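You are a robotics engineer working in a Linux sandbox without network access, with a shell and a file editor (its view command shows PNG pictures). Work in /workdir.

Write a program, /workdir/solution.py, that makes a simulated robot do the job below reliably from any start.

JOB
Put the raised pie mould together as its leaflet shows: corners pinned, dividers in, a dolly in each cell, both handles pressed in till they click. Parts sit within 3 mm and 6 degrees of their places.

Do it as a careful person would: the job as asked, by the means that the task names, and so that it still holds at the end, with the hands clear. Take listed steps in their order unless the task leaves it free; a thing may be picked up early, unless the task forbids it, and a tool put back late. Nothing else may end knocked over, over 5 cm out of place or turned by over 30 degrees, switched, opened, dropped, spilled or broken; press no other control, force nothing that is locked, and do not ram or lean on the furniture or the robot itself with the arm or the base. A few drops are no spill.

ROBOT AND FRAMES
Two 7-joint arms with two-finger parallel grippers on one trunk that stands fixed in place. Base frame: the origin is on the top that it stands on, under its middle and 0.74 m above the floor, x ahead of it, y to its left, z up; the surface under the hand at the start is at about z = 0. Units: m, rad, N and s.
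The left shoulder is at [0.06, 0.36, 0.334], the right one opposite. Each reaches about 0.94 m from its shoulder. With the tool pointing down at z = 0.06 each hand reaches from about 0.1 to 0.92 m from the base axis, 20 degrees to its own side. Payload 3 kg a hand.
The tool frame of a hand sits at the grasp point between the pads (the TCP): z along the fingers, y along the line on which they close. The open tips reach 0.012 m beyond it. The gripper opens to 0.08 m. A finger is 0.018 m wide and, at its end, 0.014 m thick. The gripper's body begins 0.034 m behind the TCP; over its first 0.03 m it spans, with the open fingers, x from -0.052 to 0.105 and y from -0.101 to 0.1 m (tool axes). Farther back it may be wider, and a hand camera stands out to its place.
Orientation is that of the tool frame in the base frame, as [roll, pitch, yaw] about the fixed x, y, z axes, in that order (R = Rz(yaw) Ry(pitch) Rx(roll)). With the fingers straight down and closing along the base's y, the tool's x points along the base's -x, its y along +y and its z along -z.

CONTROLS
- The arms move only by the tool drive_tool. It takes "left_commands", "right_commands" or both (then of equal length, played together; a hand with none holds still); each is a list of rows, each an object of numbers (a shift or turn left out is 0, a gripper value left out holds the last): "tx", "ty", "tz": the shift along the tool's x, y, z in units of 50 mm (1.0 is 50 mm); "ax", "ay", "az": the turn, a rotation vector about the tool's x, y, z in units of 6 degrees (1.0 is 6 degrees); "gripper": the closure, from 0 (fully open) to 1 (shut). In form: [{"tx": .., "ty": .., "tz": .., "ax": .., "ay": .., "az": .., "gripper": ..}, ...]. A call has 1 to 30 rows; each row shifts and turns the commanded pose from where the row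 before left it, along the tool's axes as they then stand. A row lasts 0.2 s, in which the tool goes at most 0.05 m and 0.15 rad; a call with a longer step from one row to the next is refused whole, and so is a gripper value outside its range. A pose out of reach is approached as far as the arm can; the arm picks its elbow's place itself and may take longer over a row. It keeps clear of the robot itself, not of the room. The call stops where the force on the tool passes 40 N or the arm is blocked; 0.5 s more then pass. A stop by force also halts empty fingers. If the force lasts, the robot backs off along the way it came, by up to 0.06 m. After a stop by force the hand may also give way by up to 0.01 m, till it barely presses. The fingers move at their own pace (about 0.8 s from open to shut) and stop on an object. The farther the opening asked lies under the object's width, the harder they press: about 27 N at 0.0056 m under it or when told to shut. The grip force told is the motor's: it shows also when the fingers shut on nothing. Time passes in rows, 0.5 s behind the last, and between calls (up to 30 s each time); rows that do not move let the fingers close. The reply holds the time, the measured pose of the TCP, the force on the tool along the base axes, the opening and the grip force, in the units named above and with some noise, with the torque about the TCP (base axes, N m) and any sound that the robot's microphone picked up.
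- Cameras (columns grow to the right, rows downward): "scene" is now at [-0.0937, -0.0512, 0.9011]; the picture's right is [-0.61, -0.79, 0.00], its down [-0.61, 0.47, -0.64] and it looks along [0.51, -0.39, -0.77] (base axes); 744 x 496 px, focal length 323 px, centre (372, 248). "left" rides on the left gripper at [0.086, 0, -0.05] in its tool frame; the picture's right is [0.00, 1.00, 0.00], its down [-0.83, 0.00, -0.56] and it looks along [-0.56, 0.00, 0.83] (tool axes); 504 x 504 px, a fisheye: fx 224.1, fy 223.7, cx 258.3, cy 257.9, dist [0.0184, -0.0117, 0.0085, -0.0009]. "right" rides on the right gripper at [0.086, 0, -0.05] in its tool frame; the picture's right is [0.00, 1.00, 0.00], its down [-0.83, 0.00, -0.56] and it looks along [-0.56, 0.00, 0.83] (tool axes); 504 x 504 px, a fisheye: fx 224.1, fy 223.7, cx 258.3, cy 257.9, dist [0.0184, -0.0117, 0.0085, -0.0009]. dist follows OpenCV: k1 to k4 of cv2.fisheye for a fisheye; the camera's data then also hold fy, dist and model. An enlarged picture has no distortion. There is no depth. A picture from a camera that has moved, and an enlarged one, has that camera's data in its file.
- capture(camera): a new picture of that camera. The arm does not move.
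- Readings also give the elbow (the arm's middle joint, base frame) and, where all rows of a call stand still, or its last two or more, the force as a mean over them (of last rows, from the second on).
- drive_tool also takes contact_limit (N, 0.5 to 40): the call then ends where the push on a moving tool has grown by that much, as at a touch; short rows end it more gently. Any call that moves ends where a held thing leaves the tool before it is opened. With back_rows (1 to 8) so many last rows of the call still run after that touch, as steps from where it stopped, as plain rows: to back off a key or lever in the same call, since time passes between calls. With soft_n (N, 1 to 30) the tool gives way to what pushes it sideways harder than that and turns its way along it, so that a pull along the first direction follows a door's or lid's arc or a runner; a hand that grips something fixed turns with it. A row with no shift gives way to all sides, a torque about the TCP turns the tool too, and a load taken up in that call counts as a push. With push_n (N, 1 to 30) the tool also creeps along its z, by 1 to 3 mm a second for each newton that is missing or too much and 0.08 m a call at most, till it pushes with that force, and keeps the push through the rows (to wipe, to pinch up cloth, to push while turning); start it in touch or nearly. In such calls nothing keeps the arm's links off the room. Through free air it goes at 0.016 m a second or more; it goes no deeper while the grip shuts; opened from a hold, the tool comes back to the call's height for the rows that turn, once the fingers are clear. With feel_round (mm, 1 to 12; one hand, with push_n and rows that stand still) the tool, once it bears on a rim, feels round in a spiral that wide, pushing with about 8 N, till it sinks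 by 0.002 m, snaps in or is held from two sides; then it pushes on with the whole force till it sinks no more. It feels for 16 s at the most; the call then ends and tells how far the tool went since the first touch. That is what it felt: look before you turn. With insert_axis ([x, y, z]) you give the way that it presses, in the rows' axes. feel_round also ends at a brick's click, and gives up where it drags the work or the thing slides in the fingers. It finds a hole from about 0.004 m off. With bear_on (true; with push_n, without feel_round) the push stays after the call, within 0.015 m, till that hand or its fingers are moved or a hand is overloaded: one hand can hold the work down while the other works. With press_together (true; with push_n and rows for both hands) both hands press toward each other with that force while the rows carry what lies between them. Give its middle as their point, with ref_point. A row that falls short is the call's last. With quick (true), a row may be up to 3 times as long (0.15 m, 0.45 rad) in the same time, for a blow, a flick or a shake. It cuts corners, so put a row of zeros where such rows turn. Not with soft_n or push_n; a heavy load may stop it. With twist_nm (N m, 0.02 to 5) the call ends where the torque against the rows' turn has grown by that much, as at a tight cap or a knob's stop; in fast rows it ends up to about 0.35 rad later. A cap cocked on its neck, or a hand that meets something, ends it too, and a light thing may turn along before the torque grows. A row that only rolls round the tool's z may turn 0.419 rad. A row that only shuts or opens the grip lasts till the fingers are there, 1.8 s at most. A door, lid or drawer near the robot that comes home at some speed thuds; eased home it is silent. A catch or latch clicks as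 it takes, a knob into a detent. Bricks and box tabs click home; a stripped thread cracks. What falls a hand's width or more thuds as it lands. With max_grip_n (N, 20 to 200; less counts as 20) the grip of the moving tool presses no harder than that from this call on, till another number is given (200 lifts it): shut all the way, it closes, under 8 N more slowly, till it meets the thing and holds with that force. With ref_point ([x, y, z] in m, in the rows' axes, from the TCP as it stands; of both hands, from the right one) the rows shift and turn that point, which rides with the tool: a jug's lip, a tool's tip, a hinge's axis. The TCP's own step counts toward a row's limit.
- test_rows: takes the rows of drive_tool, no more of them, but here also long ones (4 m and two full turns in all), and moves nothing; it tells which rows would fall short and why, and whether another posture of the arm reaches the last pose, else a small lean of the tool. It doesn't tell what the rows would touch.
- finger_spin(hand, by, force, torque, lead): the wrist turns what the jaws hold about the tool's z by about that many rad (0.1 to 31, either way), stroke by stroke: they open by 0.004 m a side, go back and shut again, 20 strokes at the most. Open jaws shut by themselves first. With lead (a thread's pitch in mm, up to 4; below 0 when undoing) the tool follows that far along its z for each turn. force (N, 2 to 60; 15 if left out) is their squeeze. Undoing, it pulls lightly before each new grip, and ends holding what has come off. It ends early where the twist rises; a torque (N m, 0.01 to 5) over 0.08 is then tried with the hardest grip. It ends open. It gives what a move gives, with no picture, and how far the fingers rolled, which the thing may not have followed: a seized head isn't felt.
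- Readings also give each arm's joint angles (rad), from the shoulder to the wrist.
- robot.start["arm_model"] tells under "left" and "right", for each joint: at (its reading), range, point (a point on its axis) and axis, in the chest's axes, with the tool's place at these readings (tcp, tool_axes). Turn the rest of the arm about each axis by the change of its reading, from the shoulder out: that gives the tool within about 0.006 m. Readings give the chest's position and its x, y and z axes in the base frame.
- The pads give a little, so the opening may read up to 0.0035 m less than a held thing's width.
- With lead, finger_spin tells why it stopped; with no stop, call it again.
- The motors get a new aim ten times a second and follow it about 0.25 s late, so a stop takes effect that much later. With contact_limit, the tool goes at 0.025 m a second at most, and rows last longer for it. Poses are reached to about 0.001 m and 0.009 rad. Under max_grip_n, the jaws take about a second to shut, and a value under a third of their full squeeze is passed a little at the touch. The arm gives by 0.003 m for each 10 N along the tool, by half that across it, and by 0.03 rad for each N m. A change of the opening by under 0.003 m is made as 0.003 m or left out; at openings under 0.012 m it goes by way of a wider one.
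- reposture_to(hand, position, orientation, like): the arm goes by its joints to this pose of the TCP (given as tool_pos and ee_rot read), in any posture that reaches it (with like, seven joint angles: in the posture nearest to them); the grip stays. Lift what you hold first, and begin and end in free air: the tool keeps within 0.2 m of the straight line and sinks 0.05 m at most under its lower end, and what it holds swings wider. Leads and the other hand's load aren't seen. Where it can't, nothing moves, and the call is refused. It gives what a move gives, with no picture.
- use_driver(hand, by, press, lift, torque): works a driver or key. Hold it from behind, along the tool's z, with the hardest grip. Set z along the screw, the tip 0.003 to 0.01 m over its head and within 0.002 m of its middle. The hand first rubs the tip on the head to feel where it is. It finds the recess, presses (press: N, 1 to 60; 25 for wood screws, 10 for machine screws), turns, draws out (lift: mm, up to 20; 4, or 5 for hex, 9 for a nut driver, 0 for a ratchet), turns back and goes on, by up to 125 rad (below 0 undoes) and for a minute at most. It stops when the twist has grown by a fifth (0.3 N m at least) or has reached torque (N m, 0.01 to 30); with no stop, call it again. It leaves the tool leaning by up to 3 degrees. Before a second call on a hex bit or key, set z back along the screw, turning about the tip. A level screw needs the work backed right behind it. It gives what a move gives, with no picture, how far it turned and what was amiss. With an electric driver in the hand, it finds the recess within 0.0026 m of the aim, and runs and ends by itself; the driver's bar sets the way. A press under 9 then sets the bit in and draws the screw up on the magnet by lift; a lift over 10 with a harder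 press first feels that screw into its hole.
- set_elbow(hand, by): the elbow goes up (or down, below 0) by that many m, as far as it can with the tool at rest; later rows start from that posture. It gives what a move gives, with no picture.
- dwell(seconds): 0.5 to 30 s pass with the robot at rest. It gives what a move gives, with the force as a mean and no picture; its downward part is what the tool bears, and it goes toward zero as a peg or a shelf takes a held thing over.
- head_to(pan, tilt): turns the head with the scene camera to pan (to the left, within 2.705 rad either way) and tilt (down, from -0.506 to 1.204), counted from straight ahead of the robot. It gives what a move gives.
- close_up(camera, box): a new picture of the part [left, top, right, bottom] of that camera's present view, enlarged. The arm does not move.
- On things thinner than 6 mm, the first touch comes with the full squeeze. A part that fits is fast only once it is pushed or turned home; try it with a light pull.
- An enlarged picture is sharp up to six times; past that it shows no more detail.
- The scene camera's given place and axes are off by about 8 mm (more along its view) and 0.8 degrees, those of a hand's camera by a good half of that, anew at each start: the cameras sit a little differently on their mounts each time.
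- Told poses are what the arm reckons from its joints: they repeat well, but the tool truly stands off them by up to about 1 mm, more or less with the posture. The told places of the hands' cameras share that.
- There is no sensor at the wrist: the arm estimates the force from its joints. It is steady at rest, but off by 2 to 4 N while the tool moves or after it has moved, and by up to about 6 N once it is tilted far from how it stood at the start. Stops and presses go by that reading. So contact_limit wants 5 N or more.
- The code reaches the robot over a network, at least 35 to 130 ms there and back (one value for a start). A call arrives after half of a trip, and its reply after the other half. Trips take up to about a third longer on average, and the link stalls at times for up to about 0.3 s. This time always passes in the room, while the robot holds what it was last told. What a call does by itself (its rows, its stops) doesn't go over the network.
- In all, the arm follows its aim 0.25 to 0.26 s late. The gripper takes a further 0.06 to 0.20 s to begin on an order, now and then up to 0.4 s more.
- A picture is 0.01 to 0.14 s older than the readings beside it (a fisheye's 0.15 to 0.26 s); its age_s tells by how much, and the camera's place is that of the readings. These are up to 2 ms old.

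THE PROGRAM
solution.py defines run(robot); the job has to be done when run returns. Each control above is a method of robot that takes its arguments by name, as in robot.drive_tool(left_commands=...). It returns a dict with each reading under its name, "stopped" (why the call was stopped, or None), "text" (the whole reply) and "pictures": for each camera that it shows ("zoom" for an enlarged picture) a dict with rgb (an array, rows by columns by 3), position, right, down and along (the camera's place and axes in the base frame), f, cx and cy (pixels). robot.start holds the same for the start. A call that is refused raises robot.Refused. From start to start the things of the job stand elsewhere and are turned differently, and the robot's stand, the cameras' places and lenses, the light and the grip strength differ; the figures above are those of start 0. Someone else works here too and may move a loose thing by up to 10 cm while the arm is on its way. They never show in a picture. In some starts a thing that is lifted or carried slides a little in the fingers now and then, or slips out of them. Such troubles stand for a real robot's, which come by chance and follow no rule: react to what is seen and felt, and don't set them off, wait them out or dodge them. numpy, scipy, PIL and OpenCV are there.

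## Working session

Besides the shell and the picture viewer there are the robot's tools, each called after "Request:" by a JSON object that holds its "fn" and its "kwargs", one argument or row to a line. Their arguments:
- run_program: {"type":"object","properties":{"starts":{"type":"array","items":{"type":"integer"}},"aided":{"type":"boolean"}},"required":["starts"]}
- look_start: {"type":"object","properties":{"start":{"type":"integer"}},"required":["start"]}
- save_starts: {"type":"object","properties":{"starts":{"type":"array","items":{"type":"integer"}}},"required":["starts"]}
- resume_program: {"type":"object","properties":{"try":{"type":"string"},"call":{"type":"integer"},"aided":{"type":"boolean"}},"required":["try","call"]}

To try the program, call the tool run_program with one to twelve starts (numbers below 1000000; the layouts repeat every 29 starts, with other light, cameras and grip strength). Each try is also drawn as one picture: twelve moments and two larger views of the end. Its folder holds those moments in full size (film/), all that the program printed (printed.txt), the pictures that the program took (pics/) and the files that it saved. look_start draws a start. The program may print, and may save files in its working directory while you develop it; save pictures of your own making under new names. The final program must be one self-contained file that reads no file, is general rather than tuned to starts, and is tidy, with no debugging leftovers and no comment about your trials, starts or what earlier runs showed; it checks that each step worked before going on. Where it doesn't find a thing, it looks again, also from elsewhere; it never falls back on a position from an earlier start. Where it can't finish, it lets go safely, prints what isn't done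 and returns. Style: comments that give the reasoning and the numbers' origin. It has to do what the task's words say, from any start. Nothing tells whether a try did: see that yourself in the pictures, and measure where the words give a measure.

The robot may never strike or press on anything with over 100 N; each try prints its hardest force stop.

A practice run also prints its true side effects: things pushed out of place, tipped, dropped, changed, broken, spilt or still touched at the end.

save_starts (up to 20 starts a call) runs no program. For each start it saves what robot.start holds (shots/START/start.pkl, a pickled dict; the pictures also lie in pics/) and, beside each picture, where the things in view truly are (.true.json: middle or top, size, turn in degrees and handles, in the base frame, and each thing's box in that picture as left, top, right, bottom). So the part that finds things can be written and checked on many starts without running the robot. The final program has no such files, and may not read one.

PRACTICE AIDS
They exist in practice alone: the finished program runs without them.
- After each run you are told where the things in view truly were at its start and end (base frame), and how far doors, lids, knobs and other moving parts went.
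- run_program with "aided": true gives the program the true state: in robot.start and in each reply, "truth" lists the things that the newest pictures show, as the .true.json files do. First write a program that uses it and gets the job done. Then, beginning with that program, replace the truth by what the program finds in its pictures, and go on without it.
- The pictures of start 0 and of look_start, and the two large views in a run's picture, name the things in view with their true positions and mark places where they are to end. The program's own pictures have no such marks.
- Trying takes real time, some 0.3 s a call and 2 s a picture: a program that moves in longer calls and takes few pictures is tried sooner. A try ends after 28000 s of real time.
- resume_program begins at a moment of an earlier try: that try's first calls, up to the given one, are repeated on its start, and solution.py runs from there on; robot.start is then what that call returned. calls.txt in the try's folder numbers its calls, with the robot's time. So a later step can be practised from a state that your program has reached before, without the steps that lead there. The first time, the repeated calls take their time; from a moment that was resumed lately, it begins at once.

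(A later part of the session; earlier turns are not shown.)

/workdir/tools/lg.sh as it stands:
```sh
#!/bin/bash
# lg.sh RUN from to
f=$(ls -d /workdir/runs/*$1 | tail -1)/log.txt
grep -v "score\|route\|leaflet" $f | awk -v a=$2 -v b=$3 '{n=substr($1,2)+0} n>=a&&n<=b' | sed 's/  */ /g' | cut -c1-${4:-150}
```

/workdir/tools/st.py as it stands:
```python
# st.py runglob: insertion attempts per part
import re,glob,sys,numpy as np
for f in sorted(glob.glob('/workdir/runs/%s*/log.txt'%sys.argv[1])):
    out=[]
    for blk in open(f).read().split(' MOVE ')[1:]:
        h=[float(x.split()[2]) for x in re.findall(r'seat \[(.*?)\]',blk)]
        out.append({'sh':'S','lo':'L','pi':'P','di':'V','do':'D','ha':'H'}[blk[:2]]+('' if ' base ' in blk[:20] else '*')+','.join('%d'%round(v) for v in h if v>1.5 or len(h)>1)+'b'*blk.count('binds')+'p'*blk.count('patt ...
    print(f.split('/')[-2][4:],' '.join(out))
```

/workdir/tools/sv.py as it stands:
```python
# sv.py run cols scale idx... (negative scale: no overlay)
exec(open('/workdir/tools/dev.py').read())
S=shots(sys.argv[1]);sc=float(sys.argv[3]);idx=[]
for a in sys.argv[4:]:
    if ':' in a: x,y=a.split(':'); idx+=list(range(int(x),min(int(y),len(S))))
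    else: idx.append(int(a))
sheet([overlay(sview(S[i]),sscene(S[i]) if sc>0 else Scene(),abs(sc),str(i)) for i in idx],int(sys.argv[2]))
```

Request:
{"fn": "run_program", "kwargs": {
  "starts": [128,129,130,131,132,133,134,135,136,137,138,139]
}}

```text
start 128: the program ran to its end; ended at 809 s after 482 calls; force stops 0; side effects: none; picture: runs/024_start128/film.png
truly, at the start (base frame, m): mould base middle [0.148, -0.677, 0.007], turned 118.0 degrees; long mould wall middle [0.346, -0.211, 0.044], turned -93.0 degrees; short mould wall middle [0.29, -0.152, 0.044], turned -93.0 degrees; copper divider middle [0.23, -0.149, 0.048], turned -93.0 degrees; long mould wall middle [0.406, -0.215, 0.044], turned -93.0 degrees; short mould wall middle [0.283, -0.264, 0.044], turned -93.0 degrees; copper divider middle [0.224, -0.261, 0.048], turned -93.0 degrees; corner pin middle [0.39, -0.731, 0.048], turned -91.0 degrees; corner pin middle [0.388, -0.774, 0.048], turned -91.0 degrees; corner pin middle [0.436, -0.731, 0.048], turned -91.0 degrees; corner pin middle [0.435, -0.774, 0.048], turned -91.0 degrees; pie dolly middle [0.259, -0.456, 0.045], turned 167.0 degrees; pie dolly middle [0.326, -0.545, 0.045], turned 99.0 degrees; pie dolly middle [0.398, -0.636, 0.045], turned -147.0 degrees; mould handle middle [0.345, -0.71, 0.043], turned -1.0 degrees; mould handle middle [0.344, -0.792, 0.043], turned -1.0 degrees
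truly, at the end (base frame, m): mould base middle [0.149, -0.68, 0.007], turned 137.0 degrees; long mould wall middle [0.128, -0.703, 0.04], turned 137.0 degrees; short mould wall middle [0.216, -0.741, 0.04], turned -133.0 degrees; copper divider middle [0.171, -0.7, 0.053], turned 47.0 degrees; long mould wall middle [0.171, -0.656, 0.04], turned -43.0 degrees; short mould wall middle [0.083, -0.619, 0.04], turned -132.0 degrees; copper divider middle [0.128, -0.66, 0.053], turned 47.0 degrees; corner pin middle [0.062, -0.642, 0.049], turned 117.0 degrees; corner pin middle [0.105, -0.595, 0.049], turned -178.0 degrees; pie dolly middle [0.194, -0.72, 0.059], turned 137.0 degrees; pie dolly middle [0.149, -0.68, 0.059], turned 48.0 degrees; pie dolly middle [0.106, -0.64, 0.059], turned 137.0 degrees; mould handle middle [0.061, -0.598, 0.025], turned 138.0 degrees; pin block middle [0.392, -0.752, 0.016], turned -91.0 degrees
Looking again, because the arm fell short.
The mould is together: every part is in its place and both handles have clicked.

start 129: the program ran to its end; ended at 787 s after 453 calls; force stops 0; side effects: none; picture: runs/024_start129/film.png
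truly, at the start (base frame, m): mould base middle [0.318, -0.467, 0.007], turned -9.0 degrees; long mould wall middle [0.323, -0.184, 0.044], turned -87.0 degrees; short mould wall middle [0.26, -0.132, 0.044], turned -87.0 degrees; copper divider middle [0.2, -0.135, 0.048], turned -87.0 degrees; long mould wall middle [0.383, -0.181, 0.044], turned -87.0 degrees; short mould wall middle [0.266, -0.244, 0.044], turned -87.0 degrees; copper divider middle [0.206, -0.247, 0.048], turned -87.0 degrees; corner pin middle [0.32, -0.668, 0.048], turned -126.0 degrees; corner pin middle [0.294, -0.702, 0.048], turned -126.0 degrees; corner pin middle [0.358, -0.694, 0.048], turned -126.0 degrees; corner pin middle [0.331, -0.729, 0.048], turned -126.0 degrees; pie dolly middle [0.163, -0.612, 0.045], turned 56.0 degrees; pie dolly middle [0.134, -0.749, 0.045], turned 114.0 degrees; pie dolly middle [0.506, -0.765, 0.045], turned 19.0 degrees; mould handle middle [0.295, -0.626, 0.043], turned -36.0 degrees; mould handle middle [0.247, -0.692, 0.043], turned -36.0 degrees
truly, at the end (base frame, m): mould base middle [0.337, -0.529, 0.007], turned -1.0 degrees; long mould wall middle [0.337, -0.497, 0.04], turned -1.0 degrees; short mould wall middle [0.427, -0.53, 0.04], turned -91.0 degrees; copper divider middle [0.366, -0.529, 0.053], turned 89.0 degrees; long mould wall middle [0.336, -0.561, 0.04], turned 179.0 degrees; short mould wall middle [0.246, -0.528, 0.04], turned 89.0 degrees; copper divider middle [0.307, -0.528, 0.053], turned 89.0 degrees; corner pin middle [0.427, -0.563, 0.049], turned -133.0 degrees; corner pin middle [0.246, -0.559, 0.049], turned -135.0 degrees; corner pin middle [0.427, -0.498, 0.049], turned -134.0 degrees; corner pin middle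 [0.246, -0.496, 0.049], turned -179.0 degrees; pie dolly middle [0.395, -0.53, 0.059], turned 179.0 degrees; pie dolly middle [0.336, -0.53, 0.059], turned 179.0 degrees; pie dolly middle [0.277, -0.529, 0.059], turned -91.0 degrees; mould handle middle [0.217, -0.527, 0.025], turned -1.0 degrees; mould handle middle [0.457, -0.531, 0.025], turned -1.0 degrees
The mould is together: every part is in its place and both handles have clicked.

start 130: the program ran to its end; ended at 822 s after 429 calls; force stops 0; side effects: none; picture: runs/024_start130/film.png
truly, at the start (base frame, m): mould base middle [0.241, -0.177, 0.007], turned -174.0 degrees; long mould wall middle [0.394, 0.104, 0.044], turned -82.0 degrees; short mould wall middle [0.327, 0.151, 0.044], turned -82.0 degrees; copper divider middle [0.267, 0.142, 0.048], turned -82.0 degrees; long mould wall middle [0.454, 0.113, 0.044], turned -82.0 degrees; short mould wall middle [0.343, 0.04, 0.044], turned -82.0 degrees; copper divider middle [0.284, 0.031, 0.048], turned -82.0 degrees; corner pin middle [0.439, -0.403, 0.048], turned -97.0 degrees; corner pin middle [0.433, -0.446, 0.048], turned -97.0 degrees; corner pin middle [0.485, -0.408, 0.048], turned -97.0 degrees; corner pin middle [0.479, -0.451, 0.048], turned -97.0 degrees; pie dolly middle [0.444, -0.546, 0.045], turned -127.0 degrees; pie dolly middle [0.281, -0.368, 0.045], turned -146.0 degrees; pie dolly middle [0.252, -0.457, 0.045], turned -77.0 degrees; mould handle middle [0.397, -0.378, 0.043], turned -7.0 degrees; mould handle middle [0.387, -0.459, 0.043], turned -7.0 degrees
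truly, at the end (base frame, m): mould base middle [0.313, -0.168, 0.007], turned -173.0 degrees; long mould wall middle [0.317, -0.201, 0.04], turned -173.0 degrees; short mould wall middle [0.402, -0.158, 0.04], turned -83.0 degrees; copper divider middle [0.342, -0.166, 0.053], turned -83.0 degrees; long mould wall middle [0.309, -0.137, 0.04], turned 7.0 degrees; short mould wall middle [0.222, -0.179, 0.04], turned -83.0 degrees; copper divider middle [0.284, -0.172, 0.053], turned -83.0 degrees; corner pin middle [0.398, -0.126, 0.049], turned -38.0 degrees; corner pin middle [0.219, -0.147, 0.049], turned -32.0 degrees; corner pin middle [0.406, -0.19, 0.049], turned -39.0 degrees; corner pin middle [0.227, -0.211, 0.049], turned -156.0 degrees; pie dolly middle [0.235, -0.181, 0.094], turned -173.0 degrees; pie dolly middle [0.372, -0.162, 0.059], turned -174.0 degrees; pie dolly middle [0.314, -0.169, 0.059], turned -83.0 degrees; mould handle middle [0.397, -0.378, 0.043], turned -7.0 degrees; mould handle middle [0.387, -0.459, 0.043], turned -7.0 degrees
Looking again, because the dolly does not go into its place.
Looking again, because the dolly does not sit in its place.
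holder, T = max(fits, key=lambda row: row[0])
                         ~~~^^^^^^^^^^^^^^^^^^^^^^^^^^^^^^
ValueError: max() iterable argument is empty

start 131: the program ran to its end; ended at 172 s after 96 calls; force stops 0; side effects: none; picture: runs/024_start131/film.png
truly, at the start (base frame, m): mould base middle [0.33, -0.205, 0.007], turned -90.0 degrees; long mould wall middle [0.362, 0.055, 0.044], turned -88.0 degrees; short mould wall middle [0.3, 0.109, 0.044], turned -88.0 degrees; copper divider middle [0.24, 0.106, 0.048], turned -88.0 degrees; long mould wall middle [0.422, 0.057, 0.044], turned -88.0 degrees; short mould wall middle [0.304, -0.003, 0.044], turned -88.0 degrees; copper divider middle [0.244, -0.006, 0.048], turned -88.0 degrees; corner pin middle [0.364, -0.46, 0.048], turned -89.0 degrees; corner pin middle [0.364, -0.503, 0.048], turned -89.0 degrees; corner pin middle [0.41, -0.458, 0.048], turned -89.0 degrees; corner pin middle [0.41, -0.502, 0.048], turned -89.0 degrees; pie dolly middle [0.166, -0.47, 0.045], turned 171.0 degrees; pie dolly middle [0.2, -0.24, 0.045], turned -16.0 degrees; pie dolly middle [0.435, -0.256, 0.045], turned -82.0 degrees; mould handle middle [0.319, -0.442, 0.043], turned 1.0 degrees; mould handle middle [0.32, -0.524, 0.043], turned 1.0 degrees
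truly, at the end (base frame, m): mould base middle [0.33, -0.205, 0.007], turned -90.0 degrees; long mould wall middle [0.365, 0.055, 0.044], turned -88.0 degrees; short mould wall middle [0.329, 0.129, 0.04], turned -82.0 degrees; copper divider middle [0.24, 0.106, 0.048], turned -88.0 degrees; long mould wall middle [0.422, 0.057, 0.044], turned -88.0 degrees; short mould wall middle [0.304, -0.003, 0.044], turned -88.0 degrees; copper divider middle [0.245, -0.005, 0.048], turned -88.0 degrees; corner pin middle [0.364, -0.46, 0.048], turned -89.0 degrees; corner pin middle [0.364, -0.503, 0.048], turned -89.0 degrees; corner pin middle [0.41, -0.458, 0.048], turned -89.0 degrees; corner pin middle [0.41, -0.502, 0.048], turned -89.0 degrees; pie dolly middle [0.166, -0.47, 0.045], turned 171.0 degrees; pie dolly middle [0.2, -0.24, 0.045], turned -16.0 degrees; pie dolly middle [0.435, -0.256, 0.045], turned -82.0 degrees; mould handle middle [0.319, -0.442, 0.043], turned 1.0 degrees; mould handle middle [0.32, -0.524, 0.043], turned 1.0 degrees
Looking again, because the short wall has slipped out of the fingers.
Looking again, because the short wall is not to be seen.
Looking again, because the short wall is not to be seen.
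Looking again, because the short wall is not to be seen.
Looking again, because the short wall is not to be seen.
Not finished, because the short wall is not to be seen. Not in place: 2 x short wall, 2 x long wall, 4 x pin, 2 x divider, 3 x dolly, 2 x handle.

start 132: the program ran to its end; ended at 711 s after 427 calls; force stops 0; side effects: none; picture: runs/024_start132/film.png
truly, at the start (base frame, m): mould base middle [0.35, -0.507, 0.007], turned -100.0 degrees; long mould wall middle [0.328, -0.232, 0.044], turned -95.0 degrees; short mould wall middle [0.273, -0.171, 0.044], turned -95.0 degrees; copper divider middle [0.214, -0.165, 0.048], turned -95.0 degrees; long mould wall middle [0.388, -0.238, 0.044], turned -95.0 degrees; short mould wall middle [0.263, -0.282, 0.044], turned -95.0 degrees; copper divider middle [0.203, -0.277, 0.048], turned -95.0 degrees; corner pin middle [0.397, -0.739, 0.048], turned -110.0 degrees; corner pin middle [0.381, -0.779, 0.048], turned -110.0 degrees; corner pin middle [0.441, -0.754, 0.048], turned -110.0 degrees; corner pin middle [0.424, -0.795, 0.048], turned -110.0 degrees; pie dolly middle [0.155, -0.585, 0.045], turned 146.0 degrees; pie dolly middle [0.051, -0.735, 0.045], turned 131.0 degrees; pie dolly middle [0.188, -0.458, 0.045], turned -39.0 degrees; mould handle middle [0.362, -0.705, 0.043], turned -20.0 degrees; mould handle middle [0.333, -0.782, 0.043], turned -20.0 degrees
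truly, at the end (base frame, m): mould base middle [0.349, -0.507, 0.007], turned -100.0 degrees; long mould wall middle [0.381, -0.513, 0.04], turned -100.0 degrees; short mould wall middle [0.333, -0.596, 0.04], turned 170.0 degrees; copper divider middle [0.344, -0.536, 0.053], turned 170.0 degrees; long mould wall middle [0.317, -0.502, 0.04], turned 80.0 degrees; short mould wall middle [0.365, -0.419, 0.04], turned 169.0 degrees; copper divider middle [0.353, -0.479, 0.053], turned 170.0 degrees; corner pin middle [0.365, -0.602, 0.049], turned -132.0 degrees; corner pin middle [0.302, -0.591, 0.049], turned 149.0 degrees; corner pin middle [0.396, -0.425, 0.049], turned -56.0 degrees; corner pin middle [0.334, -0.413, 0.049], turned -168.0 degrees; pie dolly middle [0.349, -0.508, 0.059], turned -100.0 degrees; pie dolly middle [0.359, -0.449, 0.059], turned 80.0 degrees; pie dolly middle [0.337, -0.565, 0.059], turned -100.0 degrees; mould handle middle [0.328, -0.625, 0.025], turned -101.0 degrees; mould handle middle [0.37, -0.389, 0.025], turned -101.0 degrees
Looking again, because the dolly is not under the fingers.
The mould is together: every part is in its place and both handles have clicked.

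start 133: the program ran to its end; ended at 639 s after 366 calls; force stops 0; side effects: none; picture: runs/024_start133/film.png
truly, at the start (base frame, m): mould base middle [0.294, -0.469, 0.007], turned -172.0 degrees; long mould wall middle [0.31, -0.204, 0.044], turned -94.0 degrees; short mould wall middle [0.254, -0.144, 0.044], turned -94.0 degrees; copper divider middle [0.194, -0.141, 0.048], turned -94.0 degrees; long mould wall middle [0.37, -0.208, 0.044], turned -94.0 degrees; short mould wall middle [0.247, -0.256, 0.044], turned -94.0 degrees; copper divider middle [0.187, -0.252, 0.048], turned -94.0 degrees; corner pin middle [0.412, -0.736, 0.048], turned -77.0 degrees; corner pin middle [0.421, -0.778, 0.048], turned -77.0 degrees; corner pin middle [0.457, -0.725, 0.048], turned -77.0 degrees; corner pin middle [0.466, -0.768, 0.048], turned -77.0 degrees; pie dolly middle [0.146, -0.768, 0.045], turned 165.0 degrees; pie dolly middle [0.131, -0.61, 0.045], turned 151.0 degrees; pie dolly middle [0.293, -0.791, 0.045], turned -38.0 degrees; mould handle middle [0.364, -0.727, 0.043], turned 13.0 degrees; mould handle middle [0.382, -0.807, 0.043], turned 13.0 degrees
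truly, at the end (base frame, m): mould base middle [0.381, -0.458, 0.007], turned -172.0 degrees; long mould wall middle [0.386, -0.49, 0.04], turned -172.0 degrees; short mould wall middle [0.47, -0.445, 0.04], turned 98.0 degrees; copper divider middle [0.409, -0.453, 0.053], turned 98.0 degrees; long mould wall middle [0.376, -0.426, 0.04], turned 8.0 degrees; short mould wall middle [0.292, -0.47, 0.04], turned 98.0 degrees; copper divider middle [0.464, -0.083, 0.012], turned -92.0 degrees; corner pin middle [0.465, -0.413, 0.049], turned -15.0 degrees; corner pin middle [0.287, -0.438, 0.049], turned -104.0 degrees; corner pin middle [0.474, -0.477, 0.049], turned -39.0 degrees; corner pin middle [0.296, -0.502, 0.049], turned -172.0 degrees; pie dolly middle [0.146, -0.768, 0.045], turned 165.0 degrees; pie dolly middle [0.131, -0.61, 0.045], turned 151.0 degrees; pie dolly middle [0.293, -0.791, 0.045], turned -38.0 degrees; mould handle middle [0.363, -0.726, 0.043], turned 13.0 degrees; mould handle middle [0.382, -0.806, 0.043], turned 13.0 degrees
Looking again, because the arm was stopped on its way.
Looking again, because the divider is not to be seen.
Looking again, because the divider is not to be seen.
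Looking again, because the divider is not to be seen.
Looking again, because the divider is not to be seen.
Not finished, because the divider is not to be seen. Not in place: 1 x divider, 3 x dolly, 2 x handle.

start 134: the program ran to its end; ended at 802 s after 478 calls; force stops 0; side effects: none; picture: runs/024_start134/film.png
truly, at the start (base frame, m): mould base middle [0.353, -0.497, 0.007], turned -179.0 degrees; long mould wall middle [0.259, -0.141, 0.044], turned -121.0 degrees; short mould wall middle [0.236, -0.063, 0.044], turned -121.0 degrees; copper divider middle [0.184, -0.032, 0.048], turned -121.0 degrees; long mould wall middle [0.31, -0.172, 0.044], turned -121.0 degrees; short mould wall middle [0.179, -0.159, 0.044], turned -121.0 degrees; copper divider middle [0.127, -0.129, 0.048], turned -121.0 degrees; corner pin middle [0.434, -0.656, 0.048], turned -101.0 degrees; corner pin middle [0.424, -0.699, 0.048], turned -101.0 degrees; corner pin middle [0.479, -0.664, 0.048], turned -101.0 degrees; corner pin middle [0.47, -0.707, 0.048], turned -101.0 degrees; pie dolly middle [0.141, -0.486, 0.045], turned 12.0 degrees; pie dolly middle [0.312, -0.333, 0.045], turned 36.0 degrees; mould handle middle [0.393, -0.629, 0.043], turned -11.0 degrees; mould handle middle [0.378, -0.709, 0.043], turned -11.0 degrees; pie mould leaflet middle [0.618, -0.356, 0.133], turned -89.0 degrees
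truly, at the end (base frame, m): mould base middle [0.365, -0.496, 0.007], turned -179.0 degrees; long mould wall middle [0.366, -0.528, 0.04], turned -179.0 degrees; short mould wall middle [0.455, -0.495, 0.04], turned 91.0 degrees; copper divider middle [0.394, -0.495, 0.053], turned 91.0 degrees; long mould wall middle [0.365, -0.464, 0.04], turned 1.0 degrees; short mould wall middle [0.275, -0.498, 0.04], turned 91.0 degrees; copper divider middle [0.336, -0.497, 0.053], turned 91.0 degrees; corner pin middle [0.456, -0.527, 0.049], turned -49.0 degrees; corner pin middle [0.275, -0.529, 0.049], turned 71.0 degrees; corner pin middle [0.455, -0.463, 0.049], turned -39.0 degrees; corner pin middle [0.275, -0.466, 0.049], turned -158.0 degrees; pie dolly middle [0.366, -0.496, 0.059], turned 91.0 degrees; pie dolly middle [0.424, -0.495, 0.059], turned 2.0 degrees; pie dolly middle [0.305, -0.498, 0.059], turned 1.0 degrees; mould handle middle [0.485, -0.494, 0.025], turned 1.0 degrees; mould handle middle [0.245, -0.498, 0.025], turned 1.0 degrees
Looking again, because the dolly is not under the fingers.
The mould is together: every part is in its place and both handles have clicked.

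start 135: the program ran to its end; ended at 861 s after 487 calls; force stops 0; side effects: none; picture: runs/024_start135/film.png
truly, at the start (base frame, m): mould base middle [0.304, -0.428, 0.007], turned -10.0 degrees; long mould wall middle [0.292, -0.186, 0.044], turned -97.0 degrees; short mould wall middle [0.239, -0.123, 0.044], turned -97.0 degrees; copper divider middle [0.179, -0.116, 0.048], turned -97.0 degrees; long mould wall middle [0.351, -0.194, 0.044], turned -97.0 degrees; short mould wall middle [0.225, -0.234, 0.044], turned -97.0 degrees; copper divider middle [0.166, -0.227, 0.048], turned -97.0 degrees; corner pin middle [0.368, -0.593, 0.048], turned -79.0 degrees; corner pin middle [0.375, -0.636, 0.048], turned -79.0 degrees; corner pin middle [0.414, -0.584, 0.048], turned -79.0 degrees; corner pin middle [0.421, -0.627, 0.048], turned -79.0 degrees; pie dolly middle [0.598, -0.654, 0.045], turned -90.0 degrees; pie dolly middle [0.121, -0.519, 0.045], turned 91.0 degrees; mould handle middle [0.32, -0.582, 0.043], turned 11.0 degrees; mould handle middle [0.336, -0.662, 0.043], turned 11.0 degrees; pin block middle [0.374, -0.614, 0.016], turned -79.0 degrees
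truly, at the end (base frame, m): mould base middle [0.342, -0.479, 0.007], turned 8.0 degrees; long mould wall middle [0.347, -0.511, 0.04], turned -172.0 degrees; short mould wall middle [0.432, -0.467, 0.04], turned -82.0 degrees; copper divider middle [0.371, -0.476, 0.053], turned 98.0 degrees; long mould wall middle [0.338, -0.447, 0.04], turned 8.0 degrees; short mould wall middle [0.253, -0.491, 0.04], turned 97.0 degrees; copper divider middle [0.314, -0.483, 0.053], turned 98.0 degrees; corner pin middle [0.428, -0.435, 0.049], turned -36.0 degrees; corner pin middle [0.249, -0.459, 0.049], turned -83.0 degrees; corner pin middle [0.436, -0.499, 0.049], turned -40.0 degrees; corner pin middle [0.257, -0.522, 0.049], turned -105.0 degrees; pie dolly middle [0.343, -0.48, 0.059], turned 98.0 degrees; pie dolly middle [0.285, -0.487, 0.059], turned -82.0 degrees; pie dolly middle [0.402, -0.471, 0.059], turned -172.0 degrees; mould handle middle [0.223, -0.494, 0.025], turned -172.0 degrees; mould handle middle [0.461, -0.463, 0.025], turned 7.0 degrees
The mould is together: every part is in its place and both handles have clicked.

start 136: the program ran to its end; ended at 820 s after 455 calls; force stops 0; side effects: none; picture: runs/024_start136/film.png
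truly, at the start (base frame, m): mould base middle [0.226, -0.31, 0.007], turned 93.0 degrees; long mould wall middle [0.413, -0.025, 0.044], turned -100.0 degrees; short mould wall middle [0.364, 0.041, 0.044], turned -100.0 degrees; copper divider middle [0.305, 0.051, 0.048], turned -100.0 degrees; long mould wall middle [0.472, -0.036, 0.044], turned -100.0 degrees; short mould wall middle [0.344, -0.07, 0.044], turned -100.0 degrees; copper divider middle [0.285, -0.059, 0.048], turned -100.0 degrees; corner pin middle [0.422, -0.555, 0.048], turned -103.0 degrees; corner pin middle [0.411, -0.597, 0.048], turned -103.0 degrees; corner pin middle [0.467, -0.565, 0.048], turned -103.0 degrees; corner pin middle [0.456, -0.607, 0.048], turned -103.0 degrees; pie dolly middle [0.382, -0.439, 0.045], turned -119.0 degrees; pie dolly middle [0.243, -0.528, 0.045], turned -130.0 degrees; pie dolly middle [0.391, -0.304, 0.045], turned -122.0 degrees; mould handle middle [0.383, -0.526, 0.043], turned -13.0 degrees; mould handle middle [0.364, -0.606, 0.043], turned -13.0 degrees
truly, at the end (base frame, m): mould base middle [0.293, -0.295, 0.007], turned 93.0 degrees; long mould wall middle [0.325, -0.294, 0.04], turned -87.0 degrees; short mould wall middle [0.288, -0.205, 0.04], turned -177.0 degrees; copper divider middle [0.291, -0.267, 0.053], turned -177.0 degrees; long mould wall middle [0.261, -0.297, 0.04], turned 93.0 degrees; short mould wall middle [0.297, -0.385, 0.04], turned -177.0 degrees; copper divider middle [0.293, -0.324, 0.053], turned -178.0 degrees; corner pin middle [0.321, -0.203, 0.049], turned -40.0 degrees; corner pin middle [0.257, -0.206, 0.049], turned -144.0 degrees; corner pin middle [0.329, -0.384, 0.049], turned -132.0 degrees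; corner pin middle [0.266, -0.387, 0.049], turned 139.0 degrees; pie dolly middle [0.293, -0.296, 0.059], turned -87.0 degrees; pie dolly middle [0.296, -0.354, 0.059], turned -177.0 degrees; pie dolly middle [0.291, -0.237, 0.059], turned -87.0 degrees; mould handle middle [0.287, -0.175, 0.025], turned 93.0 degrees; mould handle middle [0.299, -0.415, 0.025], turned -87.0 degrees
Looking again, because the fingers shut to 7.0 mm on the long wall.
The mould is together: every part is in its place and both handles have clicked.

start 137: the program ran to its end; ended at 244 s after 137 calls; force stops 0; side effects: none; picture: runs/024_start137/film.png
truly, at the start (base frame, m): mould base middle [0.293, -0.367, 0.007], turned 18.0 degrees; long mould wall middle [0.346, -0.106, 0.044], turned -83.0 degrees; short mould wall middle [0.279, -0.058, 0.044], turned -83.0 degrees; copper divider middle [0.22, -0.066, 0.048], turned -83.0 degrees; long mould wall middle [0.406, -0.098, 0.044], turned -83.0 degrees; short mould wall middle [0.294, -0.169, 0.044], turned -83.0 degrees; copper divider middle [0.235, -0.177, 0.048], turned -83.0 degrees; corner pin middle [0.399, -0.588, 0.048], turned -89.0 degrees; corner pin middle [0.399, -0.631, 0.048], turned -89.0 degrees; corner pin middle [0.445, -0.586, 0.048], turned -89.0 degrees; corner pin middle [0.445, -0.63, 0.048], turned -89.0 degrees; pie dolly middle [0.385, -0.729, 0.045], turned 81.0 degrees; pie dolly middle [0.088, -0.624, 0.045], turned -14.0 degrees; pie dolly middle [0.253, -0.581, 0.045], turned -88.0 degrees; mould handle middle [0.354, -0.569, 0.043], turned 1.0 degrees; mould handle middle [0.356, -0.651, 0.043], turned 1.0 degrees
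truly, at the end (base frame, m): mould base middle [0.293, -0.367, 0.007], turned 18.0 degrees; long mould wall middle [0.346, -0.105, 0.044], turned -83.0 degrees; short mould wall middle [0.379, -0.339, 0.04], turned 108.0 degrees; copper divider middle [0.22, -0.066, 0.048], turned -83.0 degrees; long mould wall middle [0.406, -0.098, 0.044], turned -83.0 degrees; short mould wall middle [0.4, -0.502, 0.008], turned 143.0 degrees; copper divider middle [0.234, -0.177, 0.048], turned -83.0 degrees; corner pin middle [0.399, -0.588, 0.048], turned -88.0 degrees; corner pin middle [0.399, -0.631, 0.048], turned -88.0 degrees; corner pin middle [0.445, -0.586, 0.048], turned -89.0 degrees; corner pin middle [0.446, -0.63, 0.048], turned -88.0 degrees; pie dolly middle [0.385, -0.729, 0.045], turned 81.0 degrees; pie dolly middle [0.088, -0.624, 0.045], turned -14.0 degrees; pie dolly middle [0.253, -0.581, 0.045], turned -88.0 degrees; mould handle middle [0.354, -0.57, 0.043], turned 1.0 degrees; mould handle middle [0.356, -0.652, 0.043], turned 1.0 degrees
Looking again, because the arm was stopped on its way.
Looking again, because the short wall is not to be seen.
Looking again, because the short wall is not to be seen.
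Looking again, because the short wall is not to be seen.
Looking again, because the short wall is not to be seen.
Not finished, because the short wall is not to be seen. Not in place: 1 x short wall, 2 x long wall, 4 x pin, 2 x divider, 3 x dolly, 2 x handle.

start 138: the program ran to its end; ended at 167 s after 96 calls; force stops 0; side effects: none; picture: runs/024_start138/film.png
truly, at the start (base frame, m): mould base middle [0.363, -0.169, 0.007], turned -75.0 degrees; long mould wall middle [0.397, 0.105, 0.044], turned -90.0 degrees; short mould wall middle [0.337, 0.161, 0.044], turned -90.0 degrees; copper divider middle [0.277, 0.16, 0.048], turned -90.0 degrees; long mould wall middle [0.457, 0.105, 0.044], turned -90.0 degrees; short mould wall middle [0.338, 0.049, 0.044], turned -90.0 degrees; copper divider middle [0.278, 0.048, 0.048], turned -90.0 degrees; corner pin middle [0.422, -0.459, 0.048], turned -99.0 degrees; corner pin middle [0.414, -0.502, 0.048], turned -99.0 degrees; corner pin middle [0.468, -0.466, 0.048], turned -99.0 degrees; corner pin middle [0.46, -0.509, 0.048], turned -99.0 degrees; pie dolly middle [0.205, -0.196, 0.045], turned -113.0 degrees; pie dolly middle [0.211, -0.287, 0.045], turned -121.0 degrees; pie dolly middle [0.184, -0.493, 0.045], turned 52.0 degrees; mould handle middle [0.381, -0.433, 0.043], turned -9.0 degrees; mould handle middle [0.367, -0.514, 0.043], turned -9.0 degrees
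truly, at the end (base frame, m): mould base middle [0.363, -0.169, 0.007], turned -75.0 degrees; long mould wall middle [0.397, 0.105, 0.044], turned -90.0 degrees; short mould wall middle [0.317, 0.191, 0.022], turned -108.0 degrees; copper divider middle [0.275, 0.16, 0.048], turned -90.0 degrees; long mould wall middle [0.457, 0.105, 0.044], turned -90.0 degrees; short mould wall middle [0.338, 0.049, 0.044], turned -90.0 degrees; copper divider middle [0.278, 0.048, 0.048], turned -90.0 degrees; corner pin middle [0.422, -0.459, 0.048], turned -99.0 degrees; corner pin middle [0.414, -0.502, 0.048], turned -99.0 degrees; corner pin middle [0.468, -0.466, 0.048], turned -99.0 degrees; corner pin middle [0.46, -0.509, 0.048], turned -99.0 degrees; pie dolly middle [0.205, -0.196, 0.045], turned -113.0 degrees; pie dolly middle [0.211, -0.287, 0.045], turned -121.0 degrees; pie dolly middle [0.184, -0.493, 0.045], turned 52.0 degrees; mould handle middle [0.381, -0.433, 0.043], turned -9.0 degrees; mould handle middle [0.367, -0.514, 0.043], turned -9.0 degrees
Looking again, because the short wall has slipped out of the fingers.
Looking again, because the short wall is not to be seen.
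Looking again, because the short wall is not to be seen.
Looking again, because the short wall is not to be seen.
Looking again, because the short wall is not to be seen.
Not finished, because the short wall is not to be seen. Not in place: 2 x short wall, 2 x long wall, 4 x pin, 2 x divider, 3 x dolly, 2 x handle.

start 139: the program ran to its end; ended at 834 s after 494 calls; force stops 0; side effects: none; picture: runs/024_start139/film.png
truly, at the start (base frame, m): mould base middle [0.354, -0.098, 0.007], turned 7.0 degrees; long mould wall middle [0.323, 0.09, 0.044], turned -88.0 degrees; short mould wall middle [0.26, 0.144, 0.044], turned -88.0 degrees; copper divider middle [0.2, 0.141, 0.048], turned -88.0 degrees; long mould wall middle [0.383, 0.093, 0.044], turned -88.0 degrees; short mould wall middle [0.265, 0.032, 0.044], turned -88.0 degrees; copper divider middle [0.205, 0.029, 0.048], turned -88.0 degrees; corner pin middle [0.344, -0.451, 0.048], turned -81.0 degrees; corner pin middle [0.35, -0.494, 0.048], turned -81.0 degrees; corner pin middle [0.39, -0.443, 0.048], turned -81.0 degrees; corner pin middle [0.395, -0.486, 0.048], turned -81.0 degrees; pie dolly middle [0.152, -0.212, 0.045], turned -2.0 degrees; pie dolly middle [0.296, -0.282, 0.045], turned -178.0 degrees; pie dolly middle [0.144, -0.509, 0.045], turned 146.0 degrees; mould handle middle [0.297, -0.438, 0.043], turned 9.0 degrees; mould handle middle [0.309, -0.519, 0.043], turned 9.0 degrees
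truly, at the end (base frame, m): mould base middle [0.311, -0.102, 0.007], turned 6.0 degrees; long mould wall middle [0.314, -0.136, 0.04], turned -174.0 degrees; short mould wall middle [0.4, -0.093, 0.04], turned -85.0 degrees; copper divider middle [0.34, -0.1, 0.053], turned 96.0 degrees; long mould wall middle [0.308, -0.069, 0.04], turned 6.0 degrees; short mould wall middle [0.221, -0.112, 0.04], turned -85.0 degrees; copper divider middle [0.283, -0.106, 0.053], turned -87.0 degrees; corner pin middle [0.403, -0.126, 0.049], turned 49.0 degrees; corner pin middle [0.224, -0.145, 0.049], turned -48.0 degrees; corner pin middle [0.397, -0.06, 0.049], turned -38.0 degrees; corner pin middle [0.218, -0.079, 0.049], turned -16.0 degrees; pie dolly middle [0.369, -0.097, 0.059], turned -84.0 degrees; pie dolly middle [0.312, -0.101, 0.059], turned 6.0 degrees; pie dolly middle [0.251, -0.107, 0.059], turned -174.0 degrees; mould handle middle [0.43, -0.09, 0.025], turned 6.0 degrees; mould handle middle [0.191, -0.114, 0.025], turned -174.0 degrees
Looking again, because the dolly is not under the fingers.
The mould is together: every part is in its place and both handles have clicked.
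```

```bash
cd /workdir && python tools/st.py 024; for s in 128 130 131 132 133 134 136 137 138 139; do echo == $s; grep -n "TROUBLE\|STOP\|HEARD" runs/024_start$s/log.txt | grep -v "snap" | head -5 | cut -c1-220; done
```

```text
start128 S S Lbb Lbb P10p P10p P9p P9p V V D D D H H* H! H
start129 S S L Lbb P9p P9p P11p P9p V V D D D Hbb H*bb Hbb
start130 S S L Lbb P9p P9p P10p P9p V V D D D64,57,45bbbbbbbbbbbb! D4bbbbp!
start131 S!!!!!
start132 Sb S Lbb L P9p P10p P10p P9p V V D D D! D H Hb
start133 S S Lbb Lbb P9p P9p P10p P10p V V!!!!!
start134 S S Lbb Lbb P8p P10p P9p P9p V V D! D D D D H H*b Hb
start135 S S* S Lb Lbb P9p P10p P9p P9p V V D D D* D H H*bb H
start136 S S Lbb! Lbb P10p P9p P9p P10p V V D D D H H* H
start137 S S!!!!!
start138 S!!!!!
start139 S S Lbb Lbb P9p P9p P9p P10p V V11bbbp D D! D D* D H H* Hb
== 128
157:[24] STOP stopped in row 2 (right hand): it sank and bears again, or is held from two sides; the commanded pose is now the measured one [ 0.1 -0.6  3. ] 0.004
189:[33] STOP stopped in row 2 (right hand): it sank and bears again, or is held from two sides; the commanded pose is now the measured one [ 0.5 -0.3  3.1] 0.004
420:[99] TROUBLE the arm fell short
== 130
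384:[89] STOP stopped in row 2 (right hand): it sank and bears again, or is held from two sides; the commanded pose is now the measured one [-1.2 -1.2  2.6] 0.0262
387:[89] TROUBLE the dolly does not go into its place
411:[95] STOP stopped in row 2 (right hand): it sank and bears again, or is held from two sides; the commanded pose is now the measured one [-2.8 -2.9  2.8] 0.026
424:[97] TROUBLE the dolly does not sit in its place
== 131
103:[8] STOP stopped in row 6 (right hand): the held thing left the tool; the commanded pose is now the measured one [-2.1  2.2  2. ] 0.0
104:[8] TROUBLE the short wall has slipped out of the fingers
134:[14] TROUBLE the short wall is not to be seen
175:[20] TROUBLE the short wall is not to be seen
205:[26] TROUBLE the short wall is not to be seen
== 132
159:[24] STOP stopped in row 2 (right hand): it sank and bears again, or is held from two sides; the commanded pose is now the measured one [ 0.7 -2.2  1.3] 0.0041
342:[78] TROUBLE the dolly is not under the fingers
== 133
163:[27] STOP stopped in row 2 (right hand): it sank and bears again, or is held from two sides; the commanded pose is now the measured one [ 0.3 -1.1  0.9] 0.0038
188:[33] STOP stopped in row 2 (right hand): it sank and bears again, or is held from two sides; the commanded pose is now the measured one [ 1.1 -1.1  0.3] 0.0038
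291:[62] HEARD heard: thud 489.4
292:[62] STOP stopped (right hand): the held thing left the tool; the commanded pose is now the measured one [ 1.2 -3.   0.8] 0.0
293:[62] TROUBLE the arm was stopped on its way
== 134
163:[27] STOP stopped in row 2 (right hand): it sank and bears again, or is held from two sides; the commanded pose is now the measured one [-0.2 -1.  -2.9] 0.0041
190:[33] STOP stopped in row 2 (right hand): it sank and bears again, or is held from two sides; the commanded pose is now the measured one [ 0.5 -0.1  0.9] 0.0041
314:[69] TROUBLE the dolly is not under the fingers
== 136
165:[27] TROUBLE the fingers shut to 7.0 mm on the long wall
220:[38] STOP stopped in row 2 (right hand): it sank and bears again, or is held from two sides; the commanded pose is now the measured one [-1.6  0.2  0.9] 0.004
== 137
126:[15] STOP stopped (right hand): the held thing left the tool; the commanded pose is now the measured one [-1.4  0.3  1.7] 0.0022
127:[15] TROUBLE the arm was stopped on its way
157:[22] TROUBLE the short wall is not to be seen
187:[29] TROUBLE the short wall is not to be seen
217:[36] TROUBLE the short wall is not to be seen
== 138
103:[8] HEARD heard: thud 49.1
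104:[8] STOP stopped in row 6 (right hand): the held thing left the tool; the commanded pose is now the measured one [3.2 0.3 1.3] 0.0
105:[8] TROUBLE the short wall has slipped out of the fingers
135:[14] TROUBLE the short wall is not to be seen
165:[20] TROUBLE the short wall is not to be seen
== 139
161:[26] STOP stopped in row 2 (right hand): it sank and bears again, or is held from two sides; the commanded pose is now the measured one [-1.5  0.   2.8] 0.004
186:[33] STOP stopped in row 2 (right hand): it sank and bears again, or is held from two sides; the commanded pose is now the measured one [-0.6  0.6  1. ] 0.004
333:[74] TROUBLE the dolly is not under the fingers
```

View /workdir/runs/024_start130/film.png

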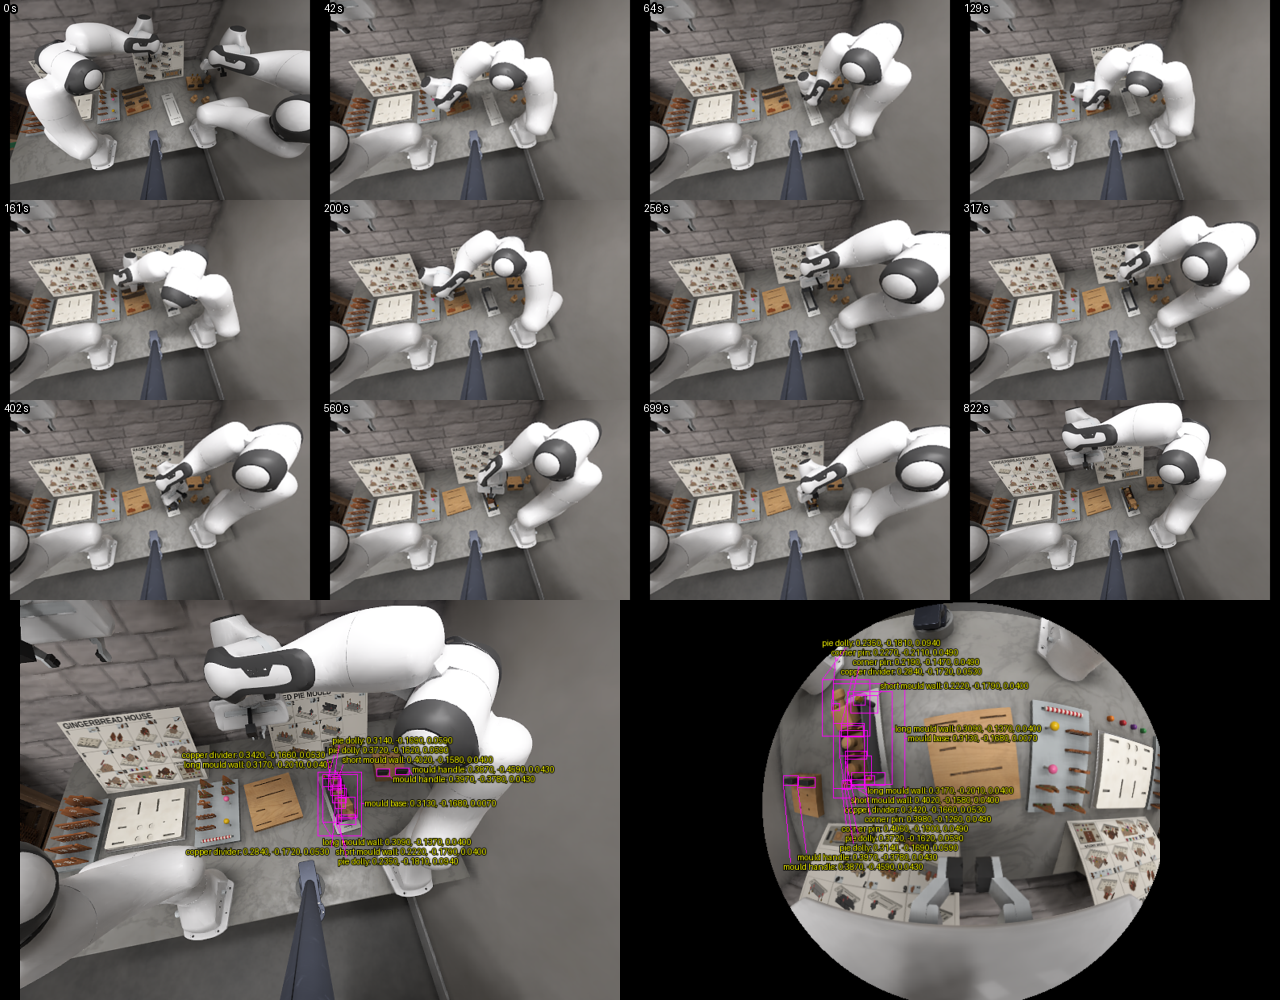

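```bash
cd /workdir && tools/lg.sh 024_start130 76 97 150; python tools/sv.py 024_start130 4 0.75 77 78 79 80 81 82 84 85 87 88 93 95
```

```text
[76] fit base [ 0.1 -0.6 0.8 0.2 0.1 0.5] sup 0.76 0.77 n 1002
[77] fit dolly held [-0. 0.3 -0.4 1.8 -5. -3.5] sup 0.60 0.60 n 378
[77] fit dolly held [-0. 0.3 -0.4 1.7 -5.1 -3.7] sup 0.60 0.60 n 379
[77] fit dolly held [-0.1 0.3 -0.3 1.2 -5.8 -7.1] sup 0.60 0.60 n 376
[77] fit base alone [ 0. -0.2 -0.2 -0.1 0.5 1.5] sup 0.79 0.80 n 469
[77] miss [-0.5 -0.4 -0.2] lag [-0.2 -0.2] [-4. 3. 2.] [-2.5 -1.5 1. ]
[77] seat [ 0.344 -0.021 -0.025] [-1.7 -2.9 2.3]
[78] fit dolly [ 0.5 -0.4 0.6 1.9 2.5 1.5] sup 0.59 0.59 n 432
[78] MOVE dolly base [0.059 0. ] cost 5.0 lean -0.50 [ 1.4 1.4 -1.6 2.6 1.1 1.1 0.8] [ 1.2 -0.5 -0.5 2.7 -0.1 1.3 -2.8] t 565.9
[79] fit dolly [-0.2 0.5 0.4 1.6 -0.9 -6.2] sup 0.60 0.61 n 467
[80] fit dolly [ 0.1 0.3 -1.2 -0.1 -1.1 -383.2] sup 0.46 0.47 n 480
[80] miss [ 0.2 -0.1 0.3] lag [-0.4 -0.1] [ 2. 3. -3.] [-2.3 -0.9 1.5]
[80] gap 0.0264 [-2.3 -0.9 1.3]
[80] refused [ 1.801 0.623 -1.515 2.386 -0.161 1.374 -0.663] [ 1.525 0.054 -1.031 2.373 -0.112 1.505 -1.917]
[81] fit dolly held [-2.3 1. 0.9 8.2 -1.4 1.9] sup 0.32 0.33 n 410
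[81] fit dolly held [ 0.6 0.9 -14.3 3.3 -3.8 0. ] sup 0.31 0.32 n 422
[81] fit dolly held [-0.7 0.1 0.9 17.7 5.1 5.6] sup 0.33 0.34 n 408
[82] fit base [-0.4 -0.6 0.7 -1.9 0.2 -0.9] sup 0.56 0.56 n 1446
[83] fit dolly held [ 0. 0.3 0.5 4.9 -1.5 2.8] sup 0.38 0.39 n 300
[83] fit dolly held [ 0.7 0.4 -23.7 6.9 -4.5 -0.9] sup 0.38 0.39 n 284
[83] fit dolly held [-0.4 0.1 0.6 10.1 5.8 14.1] sup 0.37 0.38 n 303
[83] fit base alone [ 0.1 -0. 0.1 -0. 0. -1.2] sup 0.94 0.97 n 309
[83] miss [-0.1 -0.3 -0.1] lag [-0.4 0. ] [ 0. -0. -5.] [-2.9 -1.4 -0.5]
[83] binds 75.29876815140155 [-2. -1.9 2.4]
[83] binds 74.79876815140155 [-1.4 -2.5 1. ]
[83] FEEL time: 625.5 right joints allow a turn about the tool's z of: [5.061, -1.745] the right tool went since the first touch: [-0.0002, -0.0056, -
[83] binds 67.81605439110291 [-1.7 -1. 2.2]
[83] FEEL time: 645.0 right joints allow a turn about the tool's z of: [5.061, -0.873] the right tool went since the first touch: [-0.0008, -0.0016, -
[83] seat [-0.834 -8.249 63.8 ] [-1.9 -1.7 0.5]
[83] binds 63.81533738377673 [-1.9 -1.7 0.5]
[84] fit dolly held [ 0.4 0.8 -0.6 -3.3 -1. 1.9] sup 0.26 0.26 n 401
[84] fit dolly held [-1.5 0.7 10.6 6. 10. 2.1] sup 0.29 0.30 n 392
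[84] fit dolly held [ 1.3 -1.1 1.9 68.3 132.3 -9.7] sup 0.31 0.31 n 396
[85] fit base [ 0.3 -0. 0.4 -1.2 -0.6 2.8] sup 0.58 0.58 n 1454
[86] fit dolly held [-1.4 0.9 -1.6 0.8 -8. 1.2] sup 0.29 0.29 n 312
[86] fit dolly held [ 0.9 0.9 5.9 0.8 -1.4 1.2] sup 0.31 0.31 n 293
[86] fit dolly held [ 0.7 -0.1 0.1 54.4 147.3 3.2] sup 0.32 0.33 n 300
[86] fit base alone [ 0.1 -0.1 0.1 -0.1 -0. -3.6] sup 0.93 0.95 n 306
[86] miss [-0.5 -0.2 -0.1] lag [-0.4 0.3] [-1. 2. -1.] [-1.4 -2.2 -0.2]
[86] binds 65.11745785230681 [-1.6 -2.8 1.5]
[86] binds 65.01410109070426 [-2.4 -1.6 1.2]
[86] FEEL time: 679.7 right joints allow a turn about the tool's z of: [5.061, -0.873] the right tool went since the first touch: [-0.0026, -0.0009, -
[86] binds 61.8512904880357 [-2.7 -1.3 2.3]
[86] FEEL time: 698.8 right joints allow a turn about the tool's z of: [5.061, -0.873] the right tool went since the first touch: [-0.0017, -0.0008, -
[86] seat [-3.629 -2.475 57.069] [-1.4 -1.5 -0.8]
[86] binds 57.07011587374555 [-1.4 -1.5 -0.8]
[87] fit dolly held [ 1.3 0.8 -0.3 -1.6 8.8 1.5] sup 0.27 0.28 n 392
[87] fit dolly held [ 1.4 0.9 14.4 -0.6 -1.5 -1.9] sup 0.30 0.31 n 386
[87] fit dolly held [ 1.2 2. -0.9 3.7 165.1 14. ] sup 0.34 0.34 n 403
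[88] fit base [ 0.6 -0.1 -0.1 1.2 0.6 1.7] sup 0.52 0.52 n 1461
[89] fit dolly held [0.4 0.9 0.1 1.3 3.3 0.6] sup 0.30 0.31 n 305
[89] fit dolly held [ 0.8 1.2 8.9 -0.3 3.4 0.6] sup 0.29 0.29 n 295
[89] fit dolly held [ 1. 1.7 -0.6 0.8 133.3 33.8] sup 0.36 0.37 n 310
[89] fit base alone [ 0.5 -0.1 0.3 -0.1 -0.2 -1.5] sup 0.95 0.96 n 307
[89] miss [0.1 0.4 0.1] lag [-0.8 -0.2] [4. 2. 2.] [-2. -2.6 0.7]
[89] binds 61.330234185044965 [-2.9 -1.8 2.8]
[89] binds 60.929103989438374 [-2.6 -1.6 2.6]
[89] FEEL time: 734.1 right joints allow a turn about the tool's z of: [5.061, -1.571] the right tool went since the first touch: [-0.0005, 0.001, -0.
[89] binds 54.82669665921131 [-2.8 -2. 0.3]
[89] FEEL time: 741.4 right joints allow a turn about the tool's z of: [5.061, -0.873] the right tool went since the first touch: [-0.0122, -0.0026, -
[89] STOP stopped in row 2 (right hand): it sank and bears again, or is held from two sides; the commanded pose is now the measured one [-1.2 -1.2 2.6
[89] seat [-11.155 -2.593 44.803] [-1.5 -1.2 0.3]
[89] binds 44.80723276338013 [-1.5 -1.2 0.3]
[89] TROUBLE the dolly does not go into its place
[92] fit base [ 1.4 0.4 -0.7 0.5 0.6 1. ] sup 0.56 0.57 n 1242
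[92] fit rack [ 0.6 -0.4 0.4 0.3 -0.1 1.2] sup 0.86 0.86 n 398
[92] fit block [ 0.2 -1.2 0.2 0. -0.2 2.1] sup 0.57 0.58 n 273
[92] MOVE dolly base [0.059 0. ] cost 2.3 lean -0.50 [ 0.9 0.2 -0.1 1.8 0.2 1.4 0.7] [-0. -0.5 0.7 2.7 0.4 1.4 -3.3] t 756.2
[93] fit dolly held [ 0.9 -0.2 0.2 2.7 -1.6 1. ] sup 0.20 0.20 n 396
[93] fit dolly held [ 0.9 0.1 14.8 -0.6 -4.6 -0.1] sup 0.23 0.23 n 357
[93] fit dolly held [ 0.5 2.5 -2.6 -1.2 -13.4 4.3] sup 0.29 0.30 n 414
[94] fit base [-0.4 -0.2 0.1 1.5 2.5 -0.5] sup 0.51 0.51 n 1437
[95] fit dolly held [ 0.7 -0.2 2.2 0.2 0.8 -0.9] sup 0.19 0.20 n 299
[95] fit dolly held [-0.8 0.6 14.9 -0.3 13.6 -0.1] sup 0.22 0.23 n 280
[95] fit dolly held [ 0.9 2.6 -3.2 2.4 32.2 18.3] sup 0.33 0.33 n 318
[95] fit base alone [ 0.3 -0.1 0.2 -0. 0. -0.8] sup 0.89 0.92 n 307
[95] miss [-0.5 -0.7 0. ] lag [ 0. -0.5] [4. 2. 1.] [-2.5 -2.1 0.9]
[95] miss [ 0. 0.2 -0.3] lag [-0.5 -0.9] [4. 2. 1.] [-2.5 -2.6 1.2]
[95] binds 56.766799267295895 [-2.1 -1.4 0.8]
[95] binds 56.66679926729591 [-2.1 -2.3 0.7]
[95] FEEL time: 782.9 right joints allow a turn about the tool's z of: [5.585, -0.698] the right tool went since the first touch: [-0.0135, -0.0037, -
[95] STOP stopped in row 2 (right hand): it sank and bears again, or is held from two sides; the commanded pose is now the measured one [-2.8 -2.9 2.8
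[95] binds 42.975877783121874 [-2.7 -1.9 2.4]
[95] FEEL time: 792.4 right joints allow a turn about the tool's z of: [5.585, -0.873] the right tool went since the first touch: [-0.0195, -0.0041, -
[95] seat [-17.476 -13.435 4.135] [-2. -1.1 1.4]
[95] binds 4.150821361082085 [-2. -1.1 1.4]
[96] fit base [ 0.3 0. -1.3 2.1 2.8 5.6] sup 0.45 0.45 n 1503
[97] fit dolly [ 1. -1.6 0.4 -0.5 -0.2 7.7] sup 0.21 0.22 n 410
[97] press 0.1286 [-3.6 -3. 9. ] 0
[97] press 0.1284 [-5.8 -4.9 17. ] 0
[97] press 0.1281 [-6.7 -3.7 20.3] 0
[97] press 0.1279 [-8.6 -5.2 27.6] 0
[97] press 0.1276 [-10.1 -7.1 35.2] 0
[97] patted 0.012078374944768336 [-3.9 -3. 6.7]
[97] TROUBLE the dolly does not sit in its place
```

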